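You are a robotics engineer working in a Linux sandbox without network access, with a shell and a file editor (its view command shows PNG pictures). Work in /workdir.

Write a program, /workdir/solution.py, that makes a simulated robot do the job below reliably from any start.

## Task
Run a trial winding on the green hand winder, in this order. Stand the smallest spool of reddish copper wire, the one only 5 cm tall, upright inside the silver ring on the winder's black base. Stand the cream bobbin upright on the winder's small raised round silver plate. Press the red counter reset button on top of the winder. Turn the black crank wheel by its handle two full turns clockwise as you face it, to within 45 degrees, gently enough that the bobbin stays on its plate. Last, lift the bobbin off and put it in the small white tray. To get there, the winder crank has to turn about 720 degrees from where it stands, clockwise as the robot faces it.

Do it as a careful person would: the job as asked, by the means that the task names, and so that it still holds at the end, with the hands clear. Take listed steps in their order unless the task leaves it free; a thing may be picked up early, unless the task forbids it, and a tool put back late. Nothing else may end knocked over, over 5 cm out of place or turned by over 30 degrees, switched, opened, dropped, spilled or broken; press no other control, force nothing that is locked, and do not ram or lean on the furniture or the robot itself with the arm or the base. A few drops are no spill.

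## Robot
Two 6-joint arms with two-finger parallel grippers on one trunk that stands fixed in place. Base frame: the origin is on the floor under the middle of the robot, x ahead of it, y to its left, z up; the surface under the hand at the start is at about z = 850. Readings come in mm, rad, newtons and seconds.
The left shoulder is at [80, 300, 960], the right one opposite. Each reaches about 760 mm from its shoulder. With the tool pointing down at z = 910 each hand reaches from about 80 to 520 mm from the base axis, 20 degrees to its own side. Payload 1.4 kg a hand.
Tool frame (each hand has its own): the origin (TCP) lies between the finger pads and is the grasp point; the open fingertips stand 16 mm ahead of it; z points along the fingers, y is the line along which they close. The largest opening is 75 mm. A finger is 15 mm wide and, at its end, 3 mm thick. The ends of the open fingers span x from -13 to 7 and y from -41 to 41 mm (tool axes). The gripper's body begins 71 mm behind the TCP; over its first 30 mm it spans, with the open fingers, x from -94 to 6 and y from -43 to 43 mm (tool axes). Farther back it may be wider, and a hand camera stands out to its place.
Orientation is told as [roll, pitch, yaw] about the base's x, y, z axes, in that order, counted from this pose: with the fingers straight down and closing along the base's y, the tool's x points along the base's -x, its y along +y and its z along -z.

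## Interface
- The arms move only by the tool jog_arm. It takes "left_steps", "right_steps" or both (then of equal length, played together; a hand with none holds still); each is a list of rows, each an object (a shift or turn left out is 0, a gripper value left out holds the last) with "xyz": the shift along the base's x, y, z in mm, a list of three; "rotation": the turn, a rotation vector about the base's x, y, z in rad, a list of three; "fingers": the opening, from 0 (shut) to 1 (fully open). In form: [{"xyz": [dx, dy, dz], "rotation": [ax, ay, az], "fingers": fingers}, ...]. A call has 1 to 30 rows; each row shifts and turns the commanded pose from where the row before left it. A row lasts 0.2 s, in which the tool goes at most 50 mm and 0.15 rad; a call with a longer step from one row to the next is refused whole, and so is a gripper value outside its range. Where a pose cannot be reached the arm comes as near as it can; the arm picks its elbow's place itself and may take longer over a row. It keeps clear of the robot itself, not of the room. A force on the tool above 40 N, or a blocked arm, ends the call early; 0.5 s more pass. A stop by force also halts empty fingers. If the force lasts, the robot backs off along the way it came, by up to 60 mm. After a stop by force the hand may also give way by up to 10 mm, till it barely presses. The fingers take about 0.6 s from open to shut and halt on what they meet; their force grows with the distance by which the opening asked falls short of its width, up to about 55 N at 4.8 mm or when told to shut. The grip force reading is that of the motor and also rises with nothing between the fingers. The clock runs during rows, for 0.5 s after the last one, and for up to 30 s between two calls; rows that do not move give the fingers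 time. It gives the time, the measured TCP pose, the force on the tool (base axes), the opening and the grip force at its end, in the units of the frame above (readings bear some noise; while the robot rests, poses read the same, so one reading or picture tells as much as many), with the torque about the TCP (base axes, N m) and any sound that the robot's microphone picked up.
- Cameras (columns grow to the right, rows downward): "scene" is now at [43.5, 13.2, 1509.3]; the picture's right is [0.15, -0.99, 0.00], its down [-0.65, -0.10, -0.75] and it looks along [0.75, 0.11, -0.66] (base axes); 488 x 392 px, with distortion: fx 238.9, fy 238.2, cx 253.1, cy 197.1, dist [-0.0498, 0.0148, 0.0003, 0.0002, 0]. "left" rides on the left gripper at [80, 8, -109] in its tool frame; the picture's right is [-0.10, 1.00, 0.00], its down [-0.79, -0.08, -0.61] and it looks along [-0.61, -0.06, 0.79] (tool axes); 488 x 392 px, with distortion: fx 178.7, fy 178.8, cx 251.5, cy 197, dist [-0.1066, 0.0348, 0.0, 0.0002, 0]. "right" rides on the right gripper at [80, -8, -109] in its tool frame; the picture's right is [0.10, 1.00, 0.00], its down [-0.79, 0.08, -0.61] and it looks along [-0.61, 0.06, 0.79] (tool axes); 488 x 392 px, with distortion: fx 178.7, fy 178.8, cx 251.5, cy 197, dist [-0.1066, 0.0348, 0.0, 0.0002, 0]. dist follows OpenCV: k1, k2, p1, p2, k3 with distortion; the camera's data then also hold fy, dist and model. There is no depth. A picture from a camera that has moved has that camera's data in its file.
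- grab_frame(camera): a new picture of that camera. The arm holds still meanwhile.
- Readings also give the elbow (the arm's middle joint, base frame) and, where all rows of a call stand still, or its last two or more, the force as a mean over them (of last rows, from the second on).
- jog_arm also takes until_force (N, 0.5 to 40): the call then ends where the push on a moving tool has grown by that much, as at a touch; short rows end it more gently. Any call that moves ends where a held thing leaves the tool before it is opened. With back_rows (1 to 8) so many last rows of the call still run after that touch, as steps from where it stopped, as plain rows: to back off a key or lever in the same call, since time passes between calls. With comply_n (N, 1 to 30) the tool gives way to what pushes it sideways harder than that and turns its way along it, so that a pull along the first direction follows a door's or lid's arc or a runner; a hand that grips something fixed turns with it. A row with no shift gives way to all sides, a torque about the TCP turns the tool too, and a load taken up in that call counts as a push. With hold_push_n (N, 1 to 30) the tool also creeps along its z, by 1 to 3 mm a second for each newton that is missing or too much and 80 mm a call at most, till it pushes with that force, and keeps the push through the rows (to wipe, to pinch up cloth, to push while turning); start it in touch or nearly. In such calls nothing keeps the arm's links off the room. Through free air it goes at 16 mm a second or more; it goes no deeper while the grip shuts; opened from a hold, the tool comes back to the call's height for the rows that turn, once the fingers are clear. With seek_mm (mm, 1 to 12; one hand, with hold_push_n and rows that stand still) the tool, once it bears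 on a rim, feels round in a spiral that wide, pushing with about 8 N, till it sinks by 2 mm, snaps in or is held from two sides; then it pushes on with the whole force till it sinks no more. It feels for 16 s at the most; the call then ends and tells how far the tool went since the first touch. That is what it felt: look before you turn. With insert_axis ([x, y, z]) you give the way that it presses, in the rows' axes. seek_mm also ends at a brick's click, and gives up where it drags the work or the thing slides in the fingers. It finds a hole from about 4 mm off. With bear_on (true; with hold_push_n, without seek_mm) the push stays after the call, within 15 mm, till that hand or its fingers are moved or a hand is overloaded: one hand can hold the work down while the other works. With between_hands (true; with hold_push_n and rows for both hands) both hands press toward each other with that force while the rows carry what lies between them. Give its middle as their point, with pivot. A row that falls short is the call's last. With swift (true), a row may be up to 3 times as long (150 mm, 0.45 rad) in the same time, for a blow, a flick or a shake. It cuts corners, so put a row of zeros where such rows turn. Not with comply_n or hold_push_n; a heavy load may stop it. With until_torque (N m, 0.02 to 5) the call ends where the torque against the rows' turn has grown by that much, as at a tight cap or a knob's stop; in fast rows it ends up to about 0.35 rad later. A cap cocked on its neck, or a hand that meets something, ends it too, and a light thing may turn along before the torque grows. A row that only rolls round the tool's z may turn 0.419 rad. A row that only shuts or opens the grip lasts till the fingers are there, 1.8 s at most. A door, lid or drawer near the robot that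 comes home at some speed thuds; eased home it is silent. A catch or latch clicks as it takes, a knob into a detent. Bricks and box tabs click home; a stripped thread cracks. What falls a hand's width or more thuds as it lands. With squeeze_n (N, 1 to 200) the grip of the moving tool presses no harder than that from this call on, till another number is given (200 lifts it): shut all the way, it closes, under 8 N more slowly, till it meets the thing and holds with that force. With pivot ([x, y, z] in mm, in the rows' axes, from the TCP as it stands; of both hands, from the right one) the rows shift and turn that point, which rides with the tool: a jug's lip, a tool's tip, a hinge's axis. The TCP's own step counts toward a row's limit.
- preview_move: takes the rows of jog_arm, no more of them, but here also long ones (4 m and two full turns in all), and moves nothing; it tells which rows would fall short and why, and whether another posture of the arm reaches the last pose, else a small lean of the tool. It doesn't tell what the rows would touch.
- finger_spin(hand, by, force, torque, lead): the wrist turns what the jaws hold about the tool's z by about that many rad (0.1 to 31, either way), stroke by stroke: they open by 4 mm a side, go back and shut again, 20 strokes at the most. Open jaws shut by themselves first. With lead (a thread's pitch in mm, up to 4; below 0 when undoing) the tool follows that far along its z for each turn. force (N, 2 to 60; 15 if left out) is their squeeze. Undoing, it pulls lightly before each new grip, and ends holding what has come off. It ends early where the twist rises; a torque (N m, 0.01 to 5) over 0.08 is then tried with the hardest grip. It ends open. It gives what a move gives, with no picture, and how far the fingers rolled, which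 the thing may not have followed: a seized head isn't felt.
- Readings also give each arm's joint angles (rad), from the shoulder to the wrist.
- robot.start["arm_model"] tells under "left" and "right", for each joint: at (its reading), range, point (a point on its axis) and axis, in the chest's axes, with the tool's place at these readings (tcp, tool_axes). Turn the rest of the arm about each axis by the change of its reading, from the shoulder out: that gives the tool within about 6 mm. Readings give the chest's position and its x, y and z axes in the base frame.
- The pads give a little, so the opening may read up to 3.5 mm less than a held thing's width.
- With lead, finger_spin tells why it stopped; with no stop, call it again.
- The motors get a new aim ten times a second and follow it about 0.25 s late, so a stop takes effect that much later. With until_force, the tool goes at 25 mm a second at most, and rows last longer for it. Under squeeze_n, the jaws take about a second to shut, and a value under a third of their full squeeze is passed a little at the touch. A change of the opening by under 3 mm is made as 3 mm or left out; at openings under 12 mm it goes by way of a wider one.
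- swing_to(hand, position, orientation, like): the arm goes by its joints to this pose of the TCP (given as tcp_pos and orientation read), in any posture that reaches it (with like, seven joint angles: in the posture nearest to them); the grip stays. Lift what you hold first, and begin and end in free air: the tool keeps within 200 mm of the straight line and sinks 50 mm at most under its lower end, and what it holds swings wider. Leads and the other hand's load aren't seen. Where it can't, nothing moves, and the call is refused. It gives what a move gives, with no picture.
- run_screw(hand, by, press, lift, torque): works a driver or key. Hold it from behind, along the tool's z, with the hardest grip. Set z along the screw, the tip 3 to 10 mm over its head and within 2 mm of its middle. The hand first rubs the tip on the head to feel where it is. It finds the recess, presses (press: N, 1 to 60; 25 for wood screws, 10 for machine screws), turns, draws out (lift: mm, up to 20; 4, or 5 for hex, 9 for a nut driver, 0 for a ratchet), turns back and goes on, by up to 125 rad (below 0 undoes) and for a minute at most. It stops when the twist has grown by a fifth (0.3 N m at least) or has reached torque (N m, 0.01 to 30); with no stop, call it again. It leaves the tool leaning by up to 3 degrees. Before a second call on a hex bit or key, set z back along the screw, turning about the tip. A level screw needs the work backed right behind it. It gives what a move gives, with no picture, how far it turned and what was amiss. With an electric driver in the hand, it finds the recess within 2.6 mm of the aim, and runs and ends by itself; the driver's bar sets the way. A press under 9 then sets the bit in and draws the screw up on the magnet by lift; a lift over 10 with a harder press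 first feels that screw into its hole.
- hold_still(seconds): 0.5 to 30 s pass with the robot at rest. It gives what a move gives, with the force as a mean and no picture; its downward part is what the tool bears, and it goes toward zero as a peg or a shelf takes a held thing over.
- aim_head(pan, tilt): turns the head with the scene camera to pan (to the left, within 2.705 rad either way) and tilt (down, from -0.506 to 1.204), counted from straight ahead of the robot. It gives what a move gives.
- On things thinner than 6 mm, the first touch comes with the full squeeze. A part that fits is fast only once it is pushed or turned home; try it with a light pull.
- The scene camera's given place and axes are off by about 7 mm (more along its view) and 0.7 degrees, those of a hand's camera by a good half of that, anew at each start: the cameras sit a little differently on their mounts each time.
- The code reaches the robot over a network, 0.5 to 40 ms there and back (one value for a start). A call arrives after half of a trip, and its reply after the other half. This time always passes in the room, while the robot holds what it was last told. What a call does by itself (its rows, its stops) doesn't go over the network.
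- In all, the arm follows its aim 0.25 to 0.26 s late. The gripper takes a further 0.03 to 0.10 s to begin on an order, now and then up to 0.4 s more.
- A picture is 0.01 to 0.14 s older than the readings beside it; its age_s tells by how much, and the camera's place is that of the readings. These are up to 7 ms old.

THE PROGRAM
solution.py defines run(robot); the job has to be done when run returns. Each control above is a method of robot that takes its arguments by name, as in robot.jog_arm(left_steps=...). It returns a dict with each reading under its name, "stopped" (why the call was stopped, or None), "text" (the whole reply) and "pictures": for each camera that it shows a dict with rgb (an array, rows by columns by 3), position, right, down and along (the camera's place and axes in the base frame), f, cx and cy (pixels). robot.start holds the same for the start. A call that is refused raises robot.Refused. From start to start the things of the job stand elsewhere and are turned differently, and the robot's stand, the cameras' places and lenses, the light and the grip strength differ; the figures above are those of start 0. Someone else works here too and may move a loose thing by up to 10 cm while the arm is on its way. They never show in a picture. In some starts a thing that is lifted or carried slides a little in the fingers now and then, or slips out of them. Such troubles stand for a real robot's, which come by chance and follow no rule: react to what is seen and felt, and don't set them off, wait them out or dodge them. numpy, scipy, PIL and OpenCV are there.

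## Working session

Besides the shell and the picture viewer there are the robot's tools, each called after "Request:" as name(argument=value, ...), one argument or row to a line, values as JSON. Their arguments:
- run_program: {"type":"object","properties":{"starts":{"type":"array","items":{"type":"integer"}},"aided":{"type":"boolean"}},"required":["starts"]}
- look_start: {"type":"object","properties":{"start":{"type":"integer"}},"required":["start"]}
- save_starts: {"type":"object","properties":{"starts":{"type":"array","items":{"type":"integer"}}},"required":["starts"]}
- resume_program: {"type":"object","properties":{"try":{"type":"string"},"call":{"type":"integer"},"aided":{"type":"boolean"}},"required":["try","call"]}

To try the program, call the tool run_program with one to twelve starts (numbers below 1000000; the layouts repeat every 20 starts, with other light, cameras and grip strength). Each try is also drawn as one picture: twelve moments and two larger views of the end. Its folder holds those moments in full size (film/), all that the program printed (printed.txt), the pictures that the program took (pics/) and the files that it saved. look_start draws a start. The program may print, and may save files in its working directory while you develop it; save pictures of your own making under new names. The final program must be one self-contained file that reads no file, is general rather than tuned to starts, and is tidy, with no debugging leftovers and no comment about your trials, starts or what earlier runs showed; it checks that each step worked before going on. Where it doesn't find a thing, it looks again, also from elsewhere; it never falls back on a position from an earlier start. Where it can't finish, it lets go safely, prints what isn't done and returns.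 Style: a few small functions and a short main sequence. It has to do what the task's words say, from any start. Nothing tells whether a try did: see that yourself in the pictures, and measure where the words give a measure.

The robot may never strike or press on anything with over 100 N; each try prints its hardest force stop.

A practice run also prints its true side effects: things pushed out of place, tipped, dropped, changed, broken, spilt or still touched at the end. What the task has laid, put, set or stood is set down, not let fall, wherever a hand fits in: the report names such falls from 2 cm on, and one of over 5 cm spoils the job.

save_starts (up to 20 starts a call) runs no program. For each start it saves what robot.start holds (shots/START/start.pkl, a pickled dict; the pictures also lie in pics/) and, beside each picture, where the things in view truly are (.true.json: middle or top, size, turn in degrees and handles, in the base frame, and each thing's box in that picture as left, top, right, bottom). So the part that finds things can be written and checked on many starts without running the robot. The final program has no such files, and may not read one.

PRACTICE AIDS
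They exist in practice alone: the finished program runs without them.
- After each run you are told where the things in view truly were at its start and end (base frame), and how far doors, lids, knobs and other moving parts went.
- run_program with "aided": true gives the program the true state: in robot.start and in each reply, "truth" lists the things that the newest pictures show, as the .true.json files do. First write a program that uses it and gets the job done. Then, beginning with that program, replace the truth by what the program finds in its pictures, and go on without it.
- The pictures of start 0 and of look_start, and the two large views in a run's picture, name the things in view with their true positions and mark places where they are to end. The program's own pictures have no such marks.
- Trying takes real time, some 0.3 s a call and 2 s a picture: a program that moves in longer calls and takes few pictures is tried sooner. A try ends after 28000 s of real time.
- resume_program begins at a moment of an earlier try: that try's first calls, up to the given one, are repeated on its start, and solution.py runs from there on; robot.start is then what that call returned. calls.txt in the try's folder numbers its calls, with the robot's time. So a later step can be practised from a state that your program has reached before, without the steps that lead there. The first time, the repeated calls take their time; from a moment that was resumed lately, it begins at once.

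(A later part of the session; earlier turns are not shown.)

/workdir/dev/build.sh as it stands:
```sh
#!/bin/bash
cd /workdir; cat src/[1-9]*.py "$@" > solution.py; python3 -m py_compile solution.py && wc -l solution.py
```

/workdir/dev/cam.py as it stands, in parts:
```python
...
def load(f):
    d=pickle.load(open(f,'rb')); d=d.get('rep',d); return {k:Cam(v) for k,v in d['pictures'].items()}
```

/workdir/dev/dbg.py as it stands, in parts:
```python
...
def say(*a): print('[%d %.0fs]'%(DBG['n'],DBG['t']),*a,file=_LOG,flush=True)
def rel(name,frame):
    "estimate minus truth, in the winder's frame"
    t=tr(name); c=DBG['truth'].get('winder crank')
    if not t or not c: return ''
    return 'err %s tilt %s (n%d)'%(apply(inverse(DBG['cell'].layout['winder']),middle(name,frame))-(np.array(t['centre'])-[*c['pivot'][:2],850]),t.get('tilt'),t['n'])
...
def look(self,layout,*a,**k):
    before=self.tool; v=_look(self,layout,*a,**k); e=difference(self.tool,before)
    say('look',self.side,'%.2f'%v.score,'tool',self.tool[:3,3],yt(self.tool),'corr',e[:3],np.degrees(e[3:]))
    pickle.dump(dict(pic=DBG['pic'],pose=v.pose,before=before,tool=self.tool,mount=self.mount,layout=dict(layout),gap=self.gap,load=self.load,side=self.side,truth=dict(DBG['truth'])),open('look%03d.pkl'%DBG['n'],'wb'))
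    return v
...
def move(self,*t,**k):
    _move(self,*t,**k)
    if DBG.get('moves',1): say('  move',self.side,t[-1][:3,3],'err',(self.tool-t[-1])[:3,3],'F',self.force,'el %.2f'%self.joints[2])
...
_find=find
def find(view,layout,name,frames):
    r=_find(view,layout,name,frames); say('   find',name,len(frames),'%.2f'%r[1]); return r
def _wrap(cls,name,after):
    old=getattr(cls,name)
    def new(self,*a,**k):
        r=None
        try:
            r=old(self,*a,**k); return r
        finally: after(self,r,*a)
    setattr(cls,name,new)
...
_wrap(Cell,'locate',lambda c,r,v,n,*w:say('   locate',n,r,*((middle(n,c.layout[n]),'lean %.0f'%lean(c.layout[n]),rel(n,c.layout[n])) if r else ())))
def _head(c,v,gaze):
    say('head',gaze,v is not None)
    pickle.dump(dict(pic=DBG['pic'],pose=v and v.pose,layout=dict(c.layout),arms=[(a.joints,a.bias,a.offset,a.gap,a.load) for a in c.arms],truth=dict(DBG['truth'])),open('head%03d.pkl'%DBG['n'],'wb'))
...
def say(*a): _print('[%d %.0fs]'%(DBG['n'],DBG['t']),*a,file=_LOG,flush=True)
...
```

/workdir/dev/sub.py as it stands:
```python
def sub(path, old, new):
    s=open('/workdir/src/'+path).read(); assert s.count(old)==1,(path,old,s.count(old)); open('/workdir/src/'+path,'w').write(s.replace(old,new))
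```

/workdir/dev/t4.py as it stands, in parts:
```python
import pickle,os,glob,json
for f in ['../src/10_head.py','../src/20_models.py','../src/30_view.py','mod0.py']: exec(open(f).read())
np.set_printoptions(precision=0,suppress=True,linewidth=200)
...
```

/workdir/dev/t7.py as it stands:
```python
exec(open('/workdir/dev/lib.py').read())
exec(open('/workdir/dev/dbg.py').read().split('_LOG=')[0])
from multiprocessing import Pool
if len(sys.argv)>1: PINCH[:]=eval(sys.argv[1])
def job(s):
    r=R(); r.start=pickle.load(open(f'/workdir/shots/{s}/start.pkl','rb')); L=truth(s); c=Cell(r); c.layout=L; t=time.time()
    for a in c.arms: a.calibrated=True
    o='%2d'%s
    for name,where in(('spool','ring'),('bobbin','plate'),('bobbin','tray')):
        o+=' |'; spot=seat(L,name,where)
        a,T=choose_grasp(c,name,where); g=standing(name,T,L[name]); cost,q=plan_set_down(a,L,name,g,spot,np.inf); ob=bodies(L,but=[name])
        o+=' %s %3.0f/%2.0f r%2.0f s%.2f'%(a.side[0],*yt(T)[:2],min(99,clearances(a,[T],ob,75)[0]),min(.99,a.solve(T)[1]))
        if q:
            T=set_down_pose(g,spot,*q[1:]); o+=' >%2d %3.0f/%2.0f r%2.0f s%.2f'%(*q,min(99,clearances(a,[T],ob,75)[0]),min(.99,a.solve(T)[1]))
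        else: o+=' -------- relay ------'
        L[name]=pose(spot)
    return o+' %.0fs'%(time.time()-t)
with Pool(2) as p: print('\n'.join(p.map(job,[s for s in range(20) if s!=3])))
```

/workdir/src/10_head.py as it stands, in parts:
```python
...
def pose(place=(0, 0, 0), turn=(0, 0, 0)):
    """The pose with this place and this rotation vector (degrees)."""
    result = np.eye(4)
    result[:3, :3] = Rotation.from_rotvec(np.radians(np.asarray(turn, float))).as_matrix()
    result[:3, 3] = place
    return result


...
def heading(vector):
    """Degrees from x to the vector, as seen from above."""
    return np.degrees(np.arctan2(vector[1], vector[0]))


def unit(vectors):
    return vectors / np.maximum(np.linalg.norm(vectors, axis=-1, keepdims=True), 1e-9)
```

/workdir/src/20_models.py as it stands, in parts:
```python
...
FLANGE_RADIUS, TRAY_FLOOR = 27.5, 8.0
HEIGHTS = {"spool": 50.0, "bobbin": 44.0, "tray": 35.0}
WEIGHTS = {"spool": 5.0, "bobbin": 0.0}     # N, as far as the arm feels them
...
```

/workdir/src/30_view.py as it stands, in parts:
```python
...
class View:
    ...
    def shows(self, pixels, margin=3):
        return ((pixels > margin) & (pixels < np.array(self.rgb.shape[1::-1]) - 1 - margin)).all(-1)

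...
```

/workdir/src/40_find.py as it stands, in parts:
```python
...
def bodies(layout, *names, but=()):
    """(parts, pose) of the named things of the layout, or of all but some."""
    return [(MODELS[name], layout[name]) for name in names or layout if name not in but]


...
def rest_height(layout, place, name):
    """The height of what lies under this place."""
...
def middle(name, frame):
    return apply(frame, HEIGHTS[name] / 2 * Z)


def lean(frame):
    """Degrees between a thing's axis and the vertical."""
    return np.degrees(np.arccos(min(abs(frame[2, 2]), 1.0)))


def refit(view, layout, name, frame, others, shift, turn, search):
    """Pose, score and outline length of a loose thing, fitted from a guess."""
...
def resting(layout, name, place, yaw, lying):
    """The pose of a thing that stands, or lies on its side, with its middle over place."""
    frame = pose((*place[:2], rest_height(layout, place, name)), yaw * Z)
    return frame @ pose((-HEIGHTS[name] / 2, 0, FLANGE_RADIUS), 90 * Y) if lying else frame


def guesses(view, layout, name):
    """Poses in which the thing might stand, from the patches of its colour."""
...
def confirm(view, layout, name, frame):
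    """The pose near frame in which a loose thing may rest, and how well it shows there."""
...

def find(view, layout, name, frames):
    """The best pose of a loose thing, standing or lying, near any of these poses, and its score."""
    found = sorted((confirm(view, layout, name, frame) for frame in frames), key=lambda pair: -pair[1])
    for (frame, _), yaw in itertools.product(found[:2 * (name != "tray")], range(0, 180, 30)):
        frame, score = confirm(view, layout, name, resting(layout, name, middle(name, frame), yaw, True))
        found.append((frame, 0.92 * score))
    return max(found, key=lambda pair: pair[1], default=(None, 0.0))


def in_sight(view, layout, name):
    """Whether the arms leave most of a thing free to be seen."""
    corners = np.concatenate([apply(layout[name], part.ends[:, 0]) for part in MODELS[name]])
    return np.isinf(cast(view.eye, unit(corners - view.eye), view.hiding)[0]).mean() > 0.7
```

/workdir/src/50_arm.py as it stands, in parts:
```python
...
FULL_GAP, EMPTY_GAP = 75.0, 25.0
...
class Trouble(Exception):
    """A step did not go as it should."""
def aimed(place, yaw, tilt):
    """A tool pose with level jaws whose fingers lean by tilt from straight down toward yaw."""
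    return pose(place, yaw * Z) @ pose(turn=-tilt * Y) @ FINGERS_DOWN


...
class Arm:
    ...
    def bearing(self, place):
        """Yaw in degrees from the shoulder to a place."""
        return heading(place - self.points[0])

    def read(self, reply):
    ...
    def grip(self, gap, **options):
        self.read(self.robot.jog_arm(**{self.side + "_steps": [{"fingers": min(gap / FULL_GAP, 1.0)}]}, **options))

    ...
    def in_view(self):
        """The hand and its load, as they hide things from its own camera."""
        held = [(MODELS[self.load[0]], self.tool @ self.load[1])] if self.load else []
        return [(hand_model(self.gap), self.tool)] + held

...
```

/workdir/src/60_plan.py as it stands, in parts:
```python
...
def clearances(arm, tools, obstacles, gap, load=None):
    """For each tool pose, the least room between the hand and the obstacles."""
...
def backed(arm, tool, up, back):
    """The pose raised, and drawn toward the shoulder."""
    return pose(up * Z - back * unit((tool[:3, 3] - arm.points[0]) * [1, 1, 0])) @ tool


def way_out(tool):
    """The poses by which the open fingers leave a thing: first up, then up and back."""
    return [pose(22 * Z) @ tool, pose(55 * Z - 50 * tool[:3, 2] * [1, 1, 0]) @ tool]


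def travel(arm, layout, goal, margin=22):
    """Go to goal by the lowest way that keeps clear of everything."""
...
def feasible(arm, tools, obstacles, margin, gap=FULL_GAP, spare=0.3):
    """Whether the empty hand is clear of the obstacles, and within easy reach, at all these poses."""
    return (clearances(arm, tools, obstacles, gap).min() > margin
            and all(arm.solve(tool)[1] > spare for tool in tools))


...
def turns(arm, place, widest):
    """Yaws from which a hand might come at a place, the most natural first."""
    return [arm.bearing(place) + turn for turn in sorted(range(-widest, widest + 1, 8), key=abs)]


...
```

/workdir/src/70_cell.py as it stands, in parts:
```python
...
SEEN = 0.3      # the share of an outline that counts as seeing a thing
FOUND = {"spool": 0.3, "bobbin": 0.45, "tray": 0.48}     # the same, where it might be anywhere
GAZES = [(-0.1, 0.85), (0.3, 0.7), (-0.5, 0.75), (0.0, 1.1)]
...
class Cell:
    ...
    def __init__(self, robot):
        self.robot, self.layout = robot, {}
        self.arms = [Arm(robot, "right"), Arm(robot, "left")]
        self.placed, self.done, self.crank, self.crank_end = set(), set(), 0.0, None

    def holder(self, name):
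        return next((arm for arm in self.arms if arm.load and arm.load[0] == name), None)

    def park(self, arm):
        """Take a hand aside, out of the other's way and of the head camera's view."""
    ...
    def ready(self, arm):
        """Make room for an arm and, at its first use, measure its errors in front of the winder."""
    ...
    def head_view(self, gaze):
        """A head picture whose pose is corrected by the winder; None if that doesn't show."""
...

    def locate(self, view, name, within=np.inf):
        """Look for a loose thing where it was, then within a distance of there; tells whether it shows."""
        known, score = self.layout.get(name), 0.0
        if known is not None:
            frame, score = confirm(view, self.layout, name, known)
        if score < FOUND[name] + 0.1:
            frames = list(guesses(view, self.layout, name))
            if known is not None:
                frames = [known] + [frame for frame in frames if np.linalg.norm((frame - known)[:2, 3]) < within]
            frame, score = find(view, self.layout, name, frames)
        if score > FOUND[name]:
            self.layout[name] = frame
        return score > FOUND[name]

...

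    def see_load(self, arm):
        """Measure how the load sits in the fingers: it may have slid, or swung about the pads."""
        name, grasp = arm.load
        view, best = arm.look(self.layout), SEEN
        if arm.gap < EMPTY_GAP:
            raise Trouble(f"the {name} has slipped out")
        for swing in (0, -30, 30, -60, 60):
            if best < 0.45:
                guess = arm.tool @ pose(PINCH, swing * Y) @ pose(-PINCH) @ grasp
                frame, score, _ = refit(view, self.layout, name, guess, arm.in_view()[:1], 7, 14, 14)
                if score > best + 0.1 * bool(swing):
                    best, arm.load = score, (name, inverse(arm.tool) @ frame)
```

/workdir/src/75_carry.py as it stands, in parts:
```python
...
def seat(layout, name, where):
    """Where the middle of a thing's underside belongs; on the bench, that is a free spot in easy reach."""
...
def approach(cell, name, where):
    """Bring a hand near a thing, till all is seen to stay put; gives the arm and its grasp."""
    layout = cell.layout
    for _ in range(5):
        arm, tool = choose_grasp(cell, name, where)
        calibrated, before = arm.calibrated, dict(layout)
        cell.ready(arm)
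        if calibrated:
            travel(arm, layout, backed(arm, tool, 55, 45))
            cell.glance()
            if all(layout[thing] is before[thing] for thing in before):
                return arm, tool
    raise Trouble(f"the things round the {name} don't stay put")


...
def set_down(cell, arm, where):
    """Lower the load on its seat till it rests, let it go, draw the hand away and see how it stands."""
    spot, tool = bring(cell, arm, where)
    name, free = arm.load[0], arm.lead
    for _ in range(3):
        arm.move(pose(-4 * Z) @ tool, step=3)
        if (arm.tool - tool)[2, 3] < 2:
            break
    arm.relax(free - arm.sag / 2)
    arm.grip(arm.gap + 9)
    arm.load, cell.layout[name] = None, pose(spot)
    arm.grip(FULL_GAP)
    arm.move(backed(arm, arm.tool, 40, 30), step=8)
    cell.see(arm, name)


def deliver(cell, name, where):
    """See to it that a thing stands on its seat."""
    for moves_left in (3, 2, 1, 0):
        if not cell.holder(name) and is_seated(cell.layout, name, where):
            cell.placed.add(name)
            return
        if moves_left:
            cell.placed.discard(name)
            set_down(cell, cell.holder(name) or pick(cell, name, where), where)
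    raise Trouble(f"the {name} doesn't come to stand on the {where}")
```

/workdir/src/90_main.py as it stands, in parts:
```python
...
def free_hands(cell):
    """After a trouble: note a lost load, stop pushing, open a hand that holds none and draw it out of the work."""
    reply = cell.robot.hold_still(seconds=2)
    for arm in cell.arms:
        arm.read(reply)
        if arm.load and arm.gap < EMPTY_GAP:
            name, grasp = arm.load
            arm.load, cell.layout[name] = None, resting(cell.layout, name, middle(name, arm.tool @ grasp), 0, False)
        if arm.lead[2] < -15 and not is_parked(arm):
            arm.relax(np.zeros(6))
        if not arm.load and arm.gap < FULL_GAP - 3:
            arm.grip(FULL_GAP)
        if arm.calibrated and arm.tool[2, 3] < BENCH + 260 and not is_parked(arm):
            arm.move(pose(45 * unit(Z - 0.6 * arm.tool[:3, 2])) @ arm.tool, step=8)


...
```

```bash
cd /workdir; cat > /tmp/e.py <<'EOF'
exec(open('/workdir/dev/sub.py').read())
s=open('/workdir/src/70_cell.py').read()
i=s.index('    def locate(self'); j=s.index('    def see_load(self')
s=s[:i]+'''    def hand_view(self, arm):
        view = arm.look(self.layout)
        view.hiding = arm.in_view()
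        return view

    def close_views(self, name):
        """Views by the hands' cameras of the place where a thing was last seen."""
        centre = middle(name, self.layout[name])
        for (back, up, tilt), arm in itertools.product(((50, 105, 38), (90, 115, 56), (20, 190, 25)), self.arms):
            tools = [aimed(centre + up * Z, yaw, tilt) for yaw in turns(arm, centre, 24)]
            tools = [pose(-back * unit(tool[:3, 2] * [1, 1, 0])) @ tool for tool in tools]
            tool = next((tool for tool in tools if feasible(arm, [tool], bodies(self.layout), 25, spare=0.2)), None)
            if tool is not None and not arm.load:
                self.ready(arm)
                travel(arm, self.layout, tool, margin=40)
                yield self.hand_view(arm)

    def views(self, names):
        """Views in which to look for things: the head's in several directions, then the hands'."""
        for gaze in GAZES:
            yield self.head_view(gaze)
        for name in names & set(self.layout):
            yield from self.close_views(name)
        for arm, shift in itertools.product(self.arms if self.layout else [], (0, 200)):
            self.ready(arm)
            spot = np.array([400, (300 - shift) * arm.outward, 1120])
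            travel(arm, self.layout, aimed(spot, arm.bearing(spot), 15))
            yield self.hand_view(arm)

    def locate(self, view, name, within):
        """Look for a loose thing where it was, then within a distance of there; tells whether it shows."""
        known, score = self.layout.get(name), 0.0
        if known is not None:
            frame, score = confirm(view, self.layout, name, known)
        if score < FOUND[name] + 0.1:
            frame, score = find(view, self.layout, name, within)
        if score < FOUND[name]:
            return False
        if known is None or np.linalg.norm(middle(name, frame) - middle(name, known)) > 12:
            self.layout[name] = frame
            if lean(frame) > 45:
                self.unsure.add(name)
        return True

    def survey(self):
        """With the hands out of the way, find the loose things that are neither held nor seen to be placed."""
        missing = {name for name in HEIGHTS if name not in self.placed and not self.holder(name)}
        for arm in self.arms:
            self.park(arm)
        for within in (300, np.inf):
            for view in self.views(missing):
                missing -= {name for name in HEIGHTS if name in missing and view and self.locate(view, name, within)}
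                if not missing:
                    return
        raise Trouble("can't find the " + (" and the ".join(sorted(missing)) if self.layout else "winder"))

    def glance(self):
        """Note loose things that have been moved, as far as the arms let the head camera see them."""
        view = self.head_view(GAZES[0])
        for name in HEIGHTS:
            if view and name not in self.placed and in_sight(view, self.layout, name):
                self.locate(view, name, 150)

    def inspect(self, name):
        """Settle from close by where a thing is, and whether it stands, leans or lies."""
        for view in self.close_views(name):
            frame, score = find(view, self.layout, name, 100)
            if score > FOUND[name]:
                leaning, better, _ = refit(view, self.layout, name, frame, view.hiding, 8, 12, 14)
                self.layout[name] = leaning if better > score + 0.1 else frame
                self.unsure.discard(name)
                return
        raise Trouble(f"can't see how the {name} stands")

    def see(self, arm, name):
        """Measure a thing with the hand's camera; gives its shift from where it was thought to be."""
        view = self.hand_view(arm)
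        frame, score, length = refit(view, self.layout, name, self.layout[name], view.hiding, (9, 9, 5), (2, 2, 6), 14)
        if score < SEEN or length < 60:
            self.placed.discard(name)
            self.unsure.add(name)
            self.locate(view, name, 150)
            raise Trouble(f"the {name} is not where it was")
        shift, self.layout[name] = middle(name, frame) - middle(name, self.layout[name]), frame
        return shift

'''+s[j:]
open('/workdir/src/70_cell.py','w').write(s)
sub('70_cell.py','''        self.placed, self.done, self.crank, self.crank_end = set(), set(), 0.0, None
''','''        self.placed, self.unsure, self.done = set(), set(), set()
        self.crank, self.crank_end = 0.0, None
''')
sub('20_models.py','HEIGHTS = {"spool": 50.0, "bobbin": 44.0, "tray": 35.0}','HEIGHTS = {"tray": 35.0, "spool": 50.0, "bobbin": 44.0}')
sub('40_find.py','''def find(view, layout, name, frames):
    """The best pose of a loose thing, standing or lying, near any of these poses, and its score."""
    found =''','''def find(view, layout, name, within):
    """The best pose of a loose thing, standing or lying, within a distance of where it was, and its score."""
    frames, known = list(guesses(view, layout, name)), layout.get(name)
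    if known is not None:
        known = resting(layout, name, middle(name, known), heading(known[:, 0]), False)
        frames = [known] + [frame for frame in frames if np.linalg.norm((frame - known)[:2, 3]) < within]
    found =''')
sub('75_carry.py','travel(arm, layout, backed(arm, tool, 55, 45))','travel(arm, layout, way_out(tool)[-1])')
sub('75_carry.py','''    for _ in range(5):
        arm, tool = choose_grasp''','''    for _ in range(5):
        if name in cell.unsure:
            cell.inspect(name)
        arm, tool = choose_grasp''')
sub('75_carry.py','arm.move(backed(arm, arm.tool, 40, 30), step=8)','arm.move(*way_out(arm.tool), step=8)')
sub('75_carry.py','''    for moves_left in (3, 2, 1, 0):
''','''    for moves_left in (3, 2, 1, 0):
        if name in cell.unsure:
            cell.inspect(name)
''')
sub('90_main.py','''middle(name, arm.tool @ grasp), 0, False)
''','''middle(name, arm.tool @ grasp), 0, False)
            cell.unsure.add(name)
''')
s=open('/workdir/dev/dbg.py').read()
s=s.replace("def find(view,layout,name,frames):\n    r=_find(view,layout,name,frames); say('   find',name,len(frames),'%.2f'%r[1]); return r","def find(view,layout,name,within):\n    r=_find(view,layout,name,within); say('   find',name,'%.2f'%r[1],r[0] is not None and 'lean %.0f'%lean(r[0])); return r")
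s=s.replace("def _head(c,v,gaze):","_wrap(Cell,'inspect',lambda c,r,n:say('   inspect',n,n in c.unsure,middle(n,c.layout[n]),'lean %.0f'%lean(c.layout[n]),'head %.0f'%heading(c.layout[n][:,2]),rel(n,c.layout[n])))\ndef _head(c,v,gaze):")
open('/workdir/dev/dbg.py','w').write(s)
EOF
python3 /tmp/e.py; grep -n "find(" dev/*.py | grep -v "^dev/dbg" | cut -c1-120; time OMP_NUM_THREADS=1 python3 dev/t7.py
```

```text
dev/h1.py:13:    f,sc=find(v,L,name,G+([L[name]] if name in L else [])); print('find',sc,middle(name,f),lean(f),[t['cent
dev/t5.py:13:        f,sc=find(v,L,n,G); _,bad=find(v,L,n,[g for g in G if np.linalg.norm((g-T)[:2,3])>90])
 0 | r  10/58 r 9 s0.73 > 0   5/58 r20 s0.69 | r   8/58 r11 s0.93 > 9  19/67 r27 s0.42 | r  19/67 r23 s0.34 > 6  -9/61 r14 s0.30 8s
 1 | r   0/61 r10 s0.40 > 0   1/61 r10 s0.77 | r   1/55 r11 s0.52 > 0  16/55 r22 s0.78 | r  16/52 r22 s0.42 > 3 -12/49 r15 s0.30 3s
 2 | r   4/58 r 9 s0.47 > 0  14/58 r20 s0.53 | r  30/58 r11 s0.99 >18  26/76 r24 s0.35 | l   2/79 r17 s0.36 >15 -43/64 r10 s0.65 13s
 4 | r   6/61 r10 s0.40 > 0  10/61 r10 s0.69 | r  16/55 r11 s0.66 > 0  24/55 r22 s0.48 | r  24/61 r22 s0.44 > 3 -23/58 r16 s0.31 3s
 5 | r  23/58 r17 s0.99 > 0  14/58 r20 s0.44 | r  19/58 r10 s0.64 >18  26/76 r24 s0.35 | l   2/79 r17 s0.35 >15 -45/64 r10 s0.76 9s
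 6 | r  10/61 r10 s0.50 > 0  10/61 r10 s0.68 | r  55/55 r 9 s0.80 > 0  24/55 r22 s0.47 | r  24/61 r22 s0.43 > 0  13/61 r 8 s0.30 3s
 7 | r   1/58 r17 s0.34 > 0  15/58 r20 s0.94 | l -39/58 r11 s0.68 > 0   0/58 r13 s0.46 | l   0/64 r15 s0.41 > 3 -55/61 r10 s0.95 5s
 8 | r -16/52 r 9 s0.99 > 0  10/52 r20 s0.39 | r  35/58 r11 s0.99 >12  23/70 r28 s0.34 | r  23/76 r17 s0.45 >12 -24/64 r 9 s0.30 9s
 9 | r  18/52 r12 s0.35 > 0  10/52 r20 s0.38 | r  28/58 r11 s0.36 >12  23/70 r28 s0.34 | r  23/76 r17 s0.45 >12  43/64 r 9 s0.68 11s
10 | r  -3/61 r10 s0.38 > 0  15/61 r10 s0.58 | l -36/58 r11 s0.78 > 0  -8/58 r19 s0.45 | l   0/64 r15 s0.40 > 3 -43/61 r11 s0.99 4s
11 | r  24/43 r20 s0.96 > 0  10/43 r19 s0.52 | r  16/58 r11 s0.99 > 0  24/58 r22 s0.59 | r  24/61 r22 s0.44 > 3  -9/58 r11 s0.31 3s
12 | r  19/61 r10 s0.64 > 0  10/61 r10 s0.69 | r  29/55 r11 s0.92 > 0  24/55 r22 s0.47 | r  24/61 r22 s0.43 > 3  18/58 r10 s0.33 3s
13 | r  -1/52 r32 s0.49 > 0  19/52 r 9 s0.64 | l -36/58 r11 s0.62 > 0  -4/58 r17 s0.70 | l  -4/58 r11 s0.47 > 0 -80/58 r10 s0.99 9s
14 | r -15/61 r10 s0.61 > 0   6/61 r10 s0.74 | r  33/58 r11 s0.67 > 0  20/58 r22 s0.75 | r  20/61 r22 s0.63 > 3 -36/58 r15 s0.32 3s
15 | r   6/58 r17 s0.80 > 0   5/58 r20 s0.69 | r  25/58 r11 s0.64 > 9  19/67 r27 s0.42 | r  19/67 r23 s0.35 > 6 -42/61 r12 s0.31 7s
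16 | r  34/58 r17 s0.99 > 0  14/58 r20 s0.53 | r  41/58 r11 s0.98 >18  26/76 r24 s0.35 | l   2/79 r17 s0.36 >15  10/64 r10 s0.31 12s
17 | r  17/52 r30 s0.33 > 0  15/52 r20 s0.76 | l -44/58 r11 s0.31 > 0   0/58 r17 s0.43 | l   0/64 r15 s0.41 > 3 -47/61 r13 s0.43 4s
18 | r -10/52 r19 s0.53 > 0  10/52 r 9 s0.37 | r  20/58 r10 s0.97 >12  23/70 r28 s0.34 | r  23/76 r17 s0.45 >12 -32/64 r 9 s0.65 10s
19 | r  -0/46 r12 s0.81 > 0  15/46 r19 s0.53 | l -45/58 r11 s0.49 > 0  -8/58 r10 s0.54 | l   0/64 r15 s0.40 > 3 -90/61 r 9 s0.72 5s
real	1m7.235s
user	2m4.687s
sys	0m0.096s
```

```bash
cd /workdir; cat > dev/knock.py <<'EOF'
# practice only: let a load fall at a lean on its way, and skip the button and the crank
_bring=bring
KN={'done':False}
def bring(cell,arm,where):
    g=KN['g']
    if not KN['done'] and where==KN['where']:
        KN['done']=True; name=arm.load[0]; p0,p1=arm.tool[:3,3],seat(cell.layout,name,where)
        for _ in range(200):
            p=p0+g.uniform(0.1,0.9)*(p1-p0)*[1,1,0]; p[2]=rest_height(cell.layout,p,name)+g.uniform(75,125)
            T=aimed(p,arm.bearing(p)+g.uniform(-30,30),g.uniform(55,100))@pose(turn=g.uniform(-60,60)*Z)
            if g.uniform(20,70)<lean(T@arm.load[1])<75 and feasible(arm,[T],bodies(cell.layout),20) and clearances(arm,[T],bodies(cell.layout),55,arm.load)[0]>15: break
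        travel(arm,cell.layout,T); say('## drop',name,p,'lean %.0f'%lean(T@arm.load[1]))
        arm.grip(FULL_GAP); arm.grip(0); raise Trouble('practice drop')
    return _bring(cell,arm,where)
def press_button(cell): cell.done.add('press')
def turn_crank(cell): pass
_run2=run
def run(robot):
    KN['g']=g=np.random.default_rng(int(robot.start['pictures']['scene']['rgb'].sum())); KN['where']=g.choice(['ring','plate','tray']); _run2(robot)
EOF
dev/build.sh dev/dbg.py dev/knock.py
```

```text
1535 solution.py
```

Request:
run_program(
  starts=[0,1,4,6,11,18],
  aided=true,
)

```text
start 0: the program ran to its end; ended at 272 s after 152 calls; force stops 0; side effects: bobbin tipped; bobbin was dropped, not set down; coil bobbin was let fall 7 cm into its place; picture: runs/022_start0/film.png
truly, at the start (base frame, mm): copper wire spool middle [556.0, -139.0, 875.0], turned -79.0 degrees; spool stand top [740.0, -235.0, 862.0], turned -90.0 degrees; coil bobbin middle [526.0, -12.0, 872.0], turned -2.0 degrees; winder plate top [730.0, -70.0, 912.0], turned -90.0 degrees; winder crank middle [622.0, 94.0, 945.0], turned to 0.0 degrees (shut 0.0, open 360.0); counting tray middle [423.0, -143.0, 867.0], turned 88.0 degrees; winding card middle [510.0, 410.0, 850.0], its own corners [[400.0, 476.0, 850.0], [410.0, 329.0, 850.0], [620.0, 344.0, 850.0], [610.0, 491.0, 850.0]], 100% lying open; damp stator middle [550.0, -643.0, 886.0], turned -90.0 degrees; winding spindle middle [730.0, -70.0, 908.0], turned to 0.0 degrees (shut 0.0, open 360.0)
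truly, at the end (base frame, mm): copper wire spool middle [740.0, -235.0, 887.0], turned -84.0 degrees; spool stand top [740.0, -235.0, 862.0], turned -90.0 degrees; coil bobbin middle [525.0, -78.0, 878.0], turned 57.0 degrees; winder plate top [730.0, -70.0, 912.0], turned -90.0 degrees; winder crank middle [622.0, 94.0, 945.0], turned to 0.0 degrees (shut 0.0, open 360.0); counting tray middle [422.0, -143.0, 867.0], turned 89.0 degrees; winding card middle [510.0, 410.0, 850.0], its own corners [[400.0, 476.0, 850.0], [410.0, 329.0, 850.0], [620.0, 344.0, 850.0], [610.0, 491.0, 850.0]], 100% lying open; damp stator middle [550.0, -643.0, 886.0], turned -90.0 degrees; stator middle [550.0, -793.0, 886.0], turned -90.0 degrees
truly, parts that move: winder crank turns from 0 (shut) to 360 (open) degrees: 0 at the start, 0 to 0 on the way, 0 at the end; winding spindle turns from 0 (shut) to 360 (open) degrees: 0 at the start, 0 to 0.1 on the way, 0.1 at the end; counter reset button slides from 0 (shut) to 4 (open) mm: -0 at the start, -0 to -0 on the way, -0 at the end
Trouble: practice drop
Trouble: no hand can take the bobbin
Trouble: no hand can take the bobbin
Trouble: no hand can take the bobbin
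Trouble: no hand can take the bobbin
Trouble: no hand can take the bobbin
Trouble: no hand can take the bobbin
Trouble: no hand can take the bobbin
Trouble: no hand can take the bobbin
Trouble: no hand can take the bobbin
Trouble: no hand can take the bobbin
Trouble: no hand can take the bobbin
Not done: put the bobbin in the tray

start 1: the program ran to its end; ended at 169 s after 84 calls; force stops 0; side effects: spool s1 tipped; spool s1 was dropped, not set down; copper wire spool was let fall 6 cm into its place; picture: runs/022_start1/film.png
truly, at the start (base frame, mm): copper wire spool middle [523.0, -299.0, 875.0], turned 26.0 degrees; spool stand top [690.0, -285.0, 862.0], turned -90.0 degrees; coil bobbin middle [501.0, -165.0, 872.0], turned 121.0 degrees; winder plate top [680.0, -120.0, 912.0], turned -90.0 degrees; counter reset button middle [650.0, -5.0, 1047.0], slid to -0.0 (shut 0.0, open 4.0); winder crank middle [572.0, 44.0, 945.0], turned to 0.0 degrees (shut 0.0, open 360.0); counting tray middle [349.0, -147.0, 867.0], turned 93.0 degrees; winding card middle [460.0, 360.0, 850.0], its own corners [[350.0, 426.0, 850.0], [360.0, 279.0, 850.0], [570.0, 294.0, 850.0], [560.0, 441.0, 850.0]], 100% lying open; damp stator middle [500.0, -812.0, 886.0], turned -90.0 degrees; bobbins drawer middle [499.0, -800.0, 708.0], slid to 0.0 (shut 0.0, open 390.0); wedges drawer middle [499.0, -800.0, 573.0], slid to 0.0 (shut 0.0, open 390.0); stator middle [500.0, -962.0, 886.0], turned -90.0 degrees
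truly, at the end (base frame, mm): copper wire spool middle [724.0, -290.0, 896.0], turned 96.0 degrees; spool stand top [690.0, -285.0, 862.0], turned -90.0 degrees; coil bobbin middle [501.0, -165.0, 872.0], turned 121.0 degrees; winder plate top [680.0, -120.0, 912.0], turned -90.0 degrees; counter reset button middle [650.0, -5.0, 1047.0], slid to -0.0 (shut 0.0, open 4.0); winder crank middle [572.0, 44.0, 945.0], turned to 0.0 degrees (shut 0.0, open 360.0); counting tray middle [349.0, -147.0, 867.0], turned 93.0 degrees; winding card middle [460.0, 360.0, 850.0], its own corners [[350.0, 426.0, 850.0], [360.0, 279.0, 850.0], [570.0, 294.0, 850.0], [560.0, 441.0, 850.0]], 100% lying open; damp stator middle [500.0, -812.0, 886.0], turned -90.0 degrees
truly, parts that move: counter reset button slides from 0 (shut) to 4 (open) mm: -0 at the start, -0 to -0 on the way, -0 at the end; winder crank turns from 0 (shut) to 360 (open) degrees: 0 at the start, 0 to 0 on the way, 0 at the end; bobbins drawer slides from 0 (shut) to 390 (open) mm: 0 at the start, 0 to 0 on the way, 0 at the end; wedges drawer slides from 0 (shut) to 390 (open) mm: 0 at the start, 0 to 0 on the way, 0 at the end; winding spindle turns from 0 (shut) to 360 (open) degrees: 0 at the start, 0 to 0 on the way, 0 at the end
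Trouble: practice drop
Trouble: no hand can take the spool
Trouble: no hand can take the spool
Trouble: no hand can take the spool
Trouble: no hand can take the spool
Trouble: no hand can take the spool
Trouble: no hand can take the spool
Trouble: no hand can take the spool
Trouble: no hand can take the spool
Trouble: no hand can take the spool
Trouble: no hand can take the spool
Trouble: no hand can take the spool
Not done: stand the spool in the ring; stand the bobbin on the plate; press the reset button; turn the crank twice; put the bobbin in the tray

start 4: the program ran to its end; ended at 233 s after 153 calls; force stops 0; side effects: none; picture: runs/022_start4/film.png
truly, at the start (base frame, mm): copper wire spool middle [521.0, -249.0, 875.0], turned 105.0 degrees; spool stand top [690.0, -185.0, 862.0], turned -90.0 degrees; coil bobbin middle [514.0, -95.0, 872.0], turned -109.0 degrees; winder plate top [680.0, -20.0, 912.0], turned -90.0 degrees; counter reset button middle [650.0, 95.0, 1047.0], slid to -0.0 (shut 0.0, open 4.0); winder crank middle [572.0, 144.0, 945.0], turned to 0.0 degrees (shut 0.0, open 360.0); counting tray middle [361.0, -159.0, 867.0], turned -91.0 degrees; winding card middle [460.0, 460.0, 850.0], its own corners [[350.0, 526.0, 850.0], [360.0, 379.0, 850.0], [570.0, 394.0, 850.0], [560.0, 541.0, 850.0]], 100% lying open; winding spindle middle [680.0, -20.0, 908.0], turned to 0.0 degrees (shut 0.0, open 360.0)
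truly, at the end (base frame, mm): copper wire spool middle [692.0, -184.0, 887.0], turned 110.0 degrees; spool stand top [690.0, -185.0, 862.0], turned -90.0 degrees; coil bobbin middle [363.0, -163.0, 877.0], turned 77.0 degrees; winder plate top [680.0, -20.0, 912.0], turned -92.0 degrees; counter reset button middle [650.0, 95.0, 1047.0], slid to -0.0 (shut 0.0, open 4.0); winder crank middle [572.0, 144.0, 945.0], turned to -0.2 degrees (shut 0.0, open 360.0); counting tray middle [361.0, -159.0, 867.0], turned -91.0 degrees; winding card middle [460.0, 460.0, 850.0], its own corners [[350.0, 526.0, 850.0], [360.0, 379.0, 850.0], [570.0, 394.0, 850.0], [560.0, 541.0, 850.0]], 100% lying open; damp stator middle [465.0, -750.0, 886.0], turned -90.0 degrees; bobbins drawer middle [499.0, -700.0, 708.0], slid to 0.0 (shut 0.0, open 390.0); stator middle [465.0, -900.0, 886.0], turned -90.0 degrees
truly, parts that move: counter reset button slides from 0 (shut) to 4 (open) mm: -0 at the start, -0 to -0 on the way, -0 at the end; winder crank turns from 0 (shut) to 360 (open) degrees: 0 at the start, -0.2 to 0 on the way, -0.2 at the end; winding spindle turns from 0 (shut) to 360 (open) degrees: 0 at the start, -1.7 to 0.2 on the way, -1.7 at the end; bobbins drawer slides from 0 (shut) to 390 (open) mm: 0 at the start, 0 to 0 on the way, 0 at the end
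Trouble: practice drop

start 6: the program ran to its end; ended at 278 s after 167 calls; force stops 0; side effects: none; picture: runs/022_start6/film.png
truly, at the start (base frame, mm): copper wire spool middle [538.0, -212.0, 875.0], turned -108.0 degrees; spool stand top [690.0, -185.0, 862.0], turned -90.0 degrees; coil bobbin middle [419.0, 84.0, 872.0], turned 72.0 degrees; winder plate top [680.0, -20.0, 912.0], turned -90.0 degrees; counter reset button middle [650.0, 95.0, 1047.0], slid to -0.0 (shut 0.0, open 4.0); winder crank middle [572.0, 144.0, 945.0], turned to 0.0 degrees (shut 0.0, open 360.0); counting tray middle [374.0, -62.0, 867.0], turned 110.0 degrees; winding card middle [460.0, 460.0, 850.0], its own corners [[350.0, 526.0, 850.0], [360.0, 379.0, 850.0], [570.0, 394.0, 850.0], [560.0, 541.0, 850.0]], 100% lying open; damp stator middle [500.0, -649.0, 886.0], turned -90.0 degrees; winding spindle middle [680.0, -20.0, 908.0], turned to 0.0 degrees (shut 0.0, open 360.0); bobbins drawer middle [499.0, -700.0, 708.0], slid to 0.0 (shut 0.0, open 390.0)
truly, at the end (base frame, mm): copper wire spool middle [692.0, -185.0, 887.0], turned -108.0 degrees; spool stand top [690.0, -185.0, 862.0], turned -90.0 degrees; coil bobbin middle [687.0, -27.0, 937.0], turned 98.0 degrees; winder plate top [680.0, -20.0, 912.0], turned -90.0 degrees; counter reset button middle [650.0, 95.0, 1047.0], slid to -0.0 (shut 0.0, open 4.0); winder crank middle [572.0, 144.0, 945.0], turned to 0.0 degrees (shut 0.0, open 360.0); counting tray middle [374.0, -62.0, 867.0], turned 110.0 degrees; winding card middle [460.0, 460.0, 850.0], its own corners [[350.0, 526.0, 850.0], [360.0, 379.0, 850.0], [570.0, 394.0, 850.0], [560.0, 541.0, 850.0]], 100%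 lying open; damp stator middle [500.0, -649.0, 886.0], turned -90.0 degrees; stator middle [500.0, -799.0, 886.0], turned -90.0 degrees; bobbins drawer middle [499.0, -700.0, 708.0], slid to 0.0 (shut 0.0, open 390.0)
truly, parts that move: counter reset button slides from 0 (shut) to 4 (open) mm: -0 at the start, -0 to -0 on the way, -0 at the end; winder crank turns from 0 (shut) to 360 (open) degrees: 0 at the start, 0 to 0 on the way, 0 at the end; winding spindle turns from 0 (shut) to 360 (open) degrees: 0 at the start, 0 to 0.1 on the way, 0 at the end; bobbins drawer slides from 0 (shut) to 390 (open) mm: 0 at the start, 0 to 0 on the way, 0 at the end
Trouble: practice drop
Trouble: stopped in row 1 (right hand): the held thing left the tool; the commanded pose is now the measured one
Trouble: can't see how the bobbin stands
Trouble: the left hand can't reach [ 589.    1. 1075.]
Trouble: the left hand can't reach [ 589.    1. 1075.]
Trouble: the left hand can't reach [ 589.    0. 1075.]
Trouble: the left hand can't reach [ 589.    0. 1075.]
Trouble: the left hand can't reach [ 589.    0. 1075.]
Trouble: the left hand can't reach [ 591.   -0. 1068.]
Trouble: the left hand can't reach [ 591.   -0. 1068.]
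Trouble: the left hand can't reach [ 589.    0. 1075.]
Trouble: the left hand can't reach [ 589.    0. 1075.]
Not done: put the bobbin in the tray

start 11: the program ran to its end; ended at 166 s after 96 calls; force stops 0; side effects: spool s1 tipped; spool s1 was dropped, not set down; copper wire spool was let fall 5 cm into its place; picture: runs/022_start11/film.png
truly, at the start (base frame, mm): copper wire spool middle [522.0, -92.0, 875.0], turned 148.0 degrees; spool stand top [690.0, -185.0, 862.0], turned -90.0 degrees; coil bobbin middle [493.0, 59.0, 872.0], turned 128.0 degrees; winder plate top [680.0, -20.0, 912.0], turned -90.0 degrees; winder crank middle [572.0, 144.0, 945.0], turned to 0.0 degrees (shut 0.0, open 360.0); counting tray middle [374.0, -113.0, 867.0], turned 44.0 degrees; winding card middle [460.0, 460.0, 850.0], its own corners [[350.0, 526.0, 850.0], [360.0, 379.0, 850.0], [570.0, 394.0, 850.0], [560.0, 541.0, 850.0]], 100% lying open; damp stator middle [500.0, -606.0, 886.0], turned -90.0 degrees; winding spindle middle [680.0, -20.0, 908.0], turned to 0.0 degrees (shut 0.0, open 360.0); bobbins drawer middle [499.0, -700.0, 708.0], slid to 0.0 (shut 0.0, open 390.0)
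truly, at the end (base frame, mm): copper wire spool middle [713.0, -189.0, 889.0], turned 45.0 degrees; spool stand top [690.0, -185.0, 862.0], turned -90.0 degrees; coil bobbin middle [493.0, 59.0, 872.0], turned 128.0 degrees; winder plate top [680.0, -20.0, 912.0], turned -90.0 degrees; winder crank middle [572.0, 144.0, 945.0], turned to 0.0 degrees (shut 0.0, open 360.0); counting tray middle [374.0, -113.0, 867.0], turned 44.0 degrees; winding card middle [460.0, 460.0, 850.0], its own corners [[350.0, 526.0, 850.0], [360.0, 379.0, 850.0], [570.0, 394.0, 850.0], [560.0, 541.0, 850.0]], 100% lying open; damp stator middle [500.0, -606.0, 886.0], turned -90.0 degrees; stator middle [500.0, -756.0, 886.0], turned -90.0 degrees; bobbins drawer middle [499.0, -700.0, 708.0], slid to 0.0 (shut 0.0, open 390.0)
truly, parts that move: winder crank turns from 0 (shut) to 360 (open) degrees: 0 at the start, 0 to 0 on the way, 0 at the end; winding spindle turns from 0 (shut) to 360 (open) degrees: 0 at the start, 0 to 0 on the way, 0 at the end; bobbins drawer slides from 0 (shut) to 390 (open) mm: 0 at the start, 0 to 0 on the way, 0 at the end; counter reset button slides from 0 (shut) to 4 (open) mm: -0 at the start, -0 to -0 on the way, -0 at the end
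Trouble: the spool is not where it was
Trouble: practice drop
Trouble: no hand can take the spool
Trouble: no hand can take the spool
Trouble: no hand can take the spool
Trouble: no hand can take the spool
Trouble: no hand can take the spool
Trouble: no hand can take the spool
Trouble: no hand can take the spool
Trouble: no hand can take the spool
Trouble: no hand can take the spool
Trouble: no hand can take the spool
Not done: stand the spool in the ring; stand the bobbin on the plate; press the reset button; turn the crank twice; put the bobbin in the tray

start 18: the program ran to its end; ended at 293 s after 179 calls; force stops 0; side effects: spool s1 tipped; picture: runs/022_start18/film.png
truly, at the start (base frame, mm): copper wire spool middle [508.0, -376.0, 875.0], turned 112.0 degrees; spool stand top [740.0, -185.0, 862.0], turned -90.0 degrees; coil bobbin middle [597.0, -102.0, 872.0], turned -136.0 degrees; winder plate top [730.0, -20.0, 912.0], turned -90.0 degrees; winder crank middle [622.0, 144.0, 945.0], turned to 0.0 degrees (shut 0.0, open 360.0); counting tray middle [523.0, -231.0, 867.0], turned 21.0 degrees; winding card middle [510.0, 460.0, 850.0], its own corners [[400.0, 526.0, 850.0], [410.0, 379.0, 850.0], [620.0, 394.0, 850.0], [610.0, 541.0, 850.0]], 100% lying open; bobbins drawer middle [549.0, -700.0, 708.0], slid to 0.0 (shut 0.0, open 390.0); damp stator middle [550.0, -840.0, 886.0], turned -90.0 degrees; wedges drawer middle [549.0, -700.0, 573.0], slid to 0.0 (shut 0.0, open 390.0)
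truly, at the end (base frame, mm): copper wire spool middle [743.0, -184.0, 887.0], turned 113.0 degrees; spool stand top [740.0, -185.0, 862.0], turned -90.0 degrees; coil bobbin middle [523.0, -227.0, 877.0], turned 167.0 degrees; winder plate top [730.0, -20.0, 912.0], turned -90.0 degrees; winder crank middle [622.0, 144.0, 945.0], turned to 0.0 degrees (shut 0.0, open 360.0); counting tray middle [523.0, -231.0, 867.0], turned 21.0 degrees; winding card middle [510.0, 460.0, 850.0], its own corners [[400.0, 526.0, 850.0], [410.0, 379.0, 850.0], [620.0, 394.0, 850.0], [610.0, 541.0, 850.0]], 100% lying open; bobbins drawer middle [549.0, -700.0, 708.0], slid to 0.0 (shut 0.0, open 390.0)
truly, parts that move: winder crank turns from 0 (shut) to 360 (open) degrees: 0 at the start, 0 to 0 on the way, 0 at the end; bobbins drawer slides from 0 (shut) to 390 (open) mm: 0 at the start, 0 to 0 on the way, 0 at the end; wedges drawer slides from 0 (shut) to 390 (open) mm: 0 at the start, 0 to 0 on the way, 0 at the end; winding spindle turns from 0 (shut) to 360 (open) degrees: 0 at the start, 0 to 0.1 on the way, 0.1 at the end; counter reset button slides from 0 (shut) to 4 (open) mm: -0 at the start, -0 to -0 on the way, -0 at the end
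Trouble: practice drop
Trouble: the right hand finds no free way to [ 731. -180.  957.]
Trouble: stopped in row 6 (right hand): the held thing left the tool; the commanded pose is now the measured one
```

```bash
cd /workdir; f(){ grep -n -A$3 "$2" runs/$1/log.txt | grep -v "locate tray\|find tray\|== deliver" | head -$3 | cut -d- -f2- | cut -c1-190; }; f 022_start6 "## drop" 62
```

```text
43:[62 90s] ## drop bobbin [438.9  75.8 964.2] lean 56
[64 96s] !! Trouble: practice drop
[64 96s] == free_hands
[72 111s] head (-0.1, 0.85) True
[72 111s]    locate bobbin True [438.8  75.9 872. ] lean 0 err [-0.1 -0.6 -0. ] tilt 0 (n72)
[76 122s] look right 0.39 tool [408.3  42.  978.6] [43.9 38.9  0. ] corr [3.7 0.  1. ] [ 0.1 -0.3 -0.7]
[76 122s]    find bobbin 0.63 lean 0
[76 122s]    inspect bobbin False [438.6  76.7 871.6] lean 0 head 64 err [-0.2  0.1 -0.4] tilt 0 (n76)
[76 122s] == pick bobbin plate
[80 129s] head (-0.1, 0.85) True
[82 130s] look right 0.41 tool [389.   65.7 941. ] [13.6 57.5 -0.8] corr [-1.5  2.2 -1.9] [-0.1 -0.1  0.3]
[82 130s]    see bobbin 0.63 220 shift [-3.1 -0.3  1.2] lean 0.1 err [-3.4 -0.2  0.8] tilt 0 (n82)
[85 134s] look right 0.27 tool [434.2  77.3 916.3] [13.1 58.2  0.5] corr [1.4 1.4 1.5] [ 0.2 -0.   0.5]
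[85 134s]    see bobbin 0.63 302 shift [ 2.4 -0.6  0.9] lean 0.3 err [-1.  -0.8  1.7] tilt 0 (n85)
[88 137s] look right 0.34 tool [432.5  75.4 890.9] [13.1 57.8  0.1] corr [ 0.1 -0.  -1.5] [-0.   0.2 -0. ]
[88 137s]    see bobbin 0.61 310 shift [-1.   0.3 -1.7] lean 0.2 err [-2.  -0.4  0.1] tilt 0 (n88)
[91 142s] == set_down right plate
[93 143s] look right 0.38 tool [429.5  71.7 920.8] [12.5 57.6 -0.8] corr [-3.5 -0.5 -0.7] [-0.1 -0.2 -0.3]
[93 143s]    load bobbin 0.68 275 gap 54.8 top in tool [-4.5  0.5  4. ] lean 0.9 err [-3.  -0.4 -0. ] tilt 1 (n93)
[96 151s] look right 0.53 tool [ 671.2  -10.8 1004.3] [24.7 61.6  1.3] corr [-0.3  1.3  2.5] [ 0.6  0.4 -0.3]
[96 151s]    load bobbin 0.56 270 gap 54.8 top in tool [-3.9  0.3  3.2] lean 4.0 err [-0.7 -0.2 -0.2] tilt 4 (n96)
[99 154s] look right 0.44 tool [672.5 -13.1 959.7] [25.4 60.   0.3] corr [ 0.9  0.3 -2.1] [-0.3  0.6  0.1]
[99 154s]    load bobbin 0.64 267 gap 54.8 top in tool [-4.8  0.4  4.4] lean 1.9 err [0.6 0.8 0.2] tilt 2 (n99)
[102 156s] look right 0.43 tool [670.5 -15.3 962.9] [25.3 60.8 -0.2] corr [ 0.7 -1.3 -0.7] [-0.1 -0.  -0.1]
[102 156s]    load bobbin 0.66 277 gap 54.8 top in tool [-4.8  0.4  4.4] lean 2.6 err [0.8 0.5 0.4] tilt 3 (n102)
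[109 164s] look right 0.44 tool [ 631.2  -33.  1014.1] [24.7 62.5 -0.5] corr [-0.4  0.3  0.4] [-0.  -0.  -0.2]
[109 164s]    see bobbin 0.60 175 shift [-2.  -3.2  0.2] lean 0.2 err [-0.  -0.2  0.2] tilt 0 (n109)
[109 164s] == pick bobbin tray
[113 169s] head (-0.1, 0.85) True
[115 170s] look right 0.44 tool [ 633.1  -32.1 1012.7] [25.2 58.7 -0.2] corr [-0.   1.3  0.6] [ 0.2 -0.2  0.3]
[115 170s]    see bobbin 0.65 165 shift [-0.1 -0.2 -0.1] lean 0.5 err [-0.1 -0.4  0.1] tilt 0 (n115)
[118 174s] look right 0.51 tool [673.3 -17.3 977. ] [25.  58.8 -0.1] corr [ 0.5 -1.   0. ] [ 0.2 -0.1  0.2]
[118 174s]    see bobbin 0.59 235 shift [-0.3 -0.1 -0.2] lean 0.5 err [-0.4 -0.5 -0.1] tilt 0 (n118)
[123 179s] look right 0.43 tool [672.  -17.4 953. ] [24.5 57.6 -0.4] corr [ 0.  -0.3 -0.9] [-0.4  0.3 -0.3]
[123 179s]    see bobbin 0.62 232 shift [0.1 0.5 0. ] lean 0.2 err [-0.3  0.  -0.1] tilt 0 (n123)
[126 184s] == set_down right tray
[128 185s] look right 0.35 tool [672.7 -16.8 992.5] [24.  58.2 -0.9] corr [ 1.   0.9 -2.8] [-0.4 -0.2 -0.4]
[128 185s]    load bobbin 0.11 200 gap 37.7 top in tool [-1.4  1.7  4.5] lean 0.7 err [-8.4  3.9 34.7] tilt 5 (n128)
[129 187s] STOP stopped in row 1 (right hand): the held thing left the tool; the commanded pose is now the measured one
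[129 187s] !! Trouble: stopped in row 1 (right hand): the held thing left the tool; the commanded pose is now the measured one
[129 187s] == free_hands
[137 203s] head (-0.1, 0.85) True
[137 203s]    locate bobbin True [687.6 -17.6 934.1] lean 0 err [ 2.7 -0.2 -2.9] tilt 5 (n137)
[141 212s] look right 0.45 tool [ 604.7  -55.9 1056. ] [24.2 57.2  0.6] corr [-1.4 -2.4  3.5] [ 0.5 -0.1  0.1]
[141 212s]    find bobbin 0.40 lean 0
[147 229s] mount left True [-3.2  0.1 12.9]
[150 232s] look left 0.45 tool [ 391.7  149.2 1078.9] [-22.2  57.8  -1.4] corr [-7.5  9.   3.5] [-1.3  0.7  3.1]
[152 233s] look left 0.51 tool [ 391.3  150.5 1078.3] [-22.5  57.8  -1.3] corr [-0.5  1.3 -0.5] [ 0.  -0.1 -0.4]
[156 243s] look left 0.58 tool [ 599.3   -1.1 1046.7] [-11.   56.5   0.3] corr [ 0.9 -1.4 -3.5] [ 0.2 -0.2  0.2]
[156 243s]    find bobbin 0.43 lean 0
[156 243s]    inspect bobbin True [687.6 -17.6 934.1] lean 0 head 121 err [ 2.7 -0.2 -2.9] tilt 5 (n156)
[156 243s] !! Trouble: can't see how the bobbin stands
[156 243s] == free_hands
[157 247s] !! Trouble: the left hand can't reach [ 589.    1. 1075.]
[157 247s] == free_hands
```

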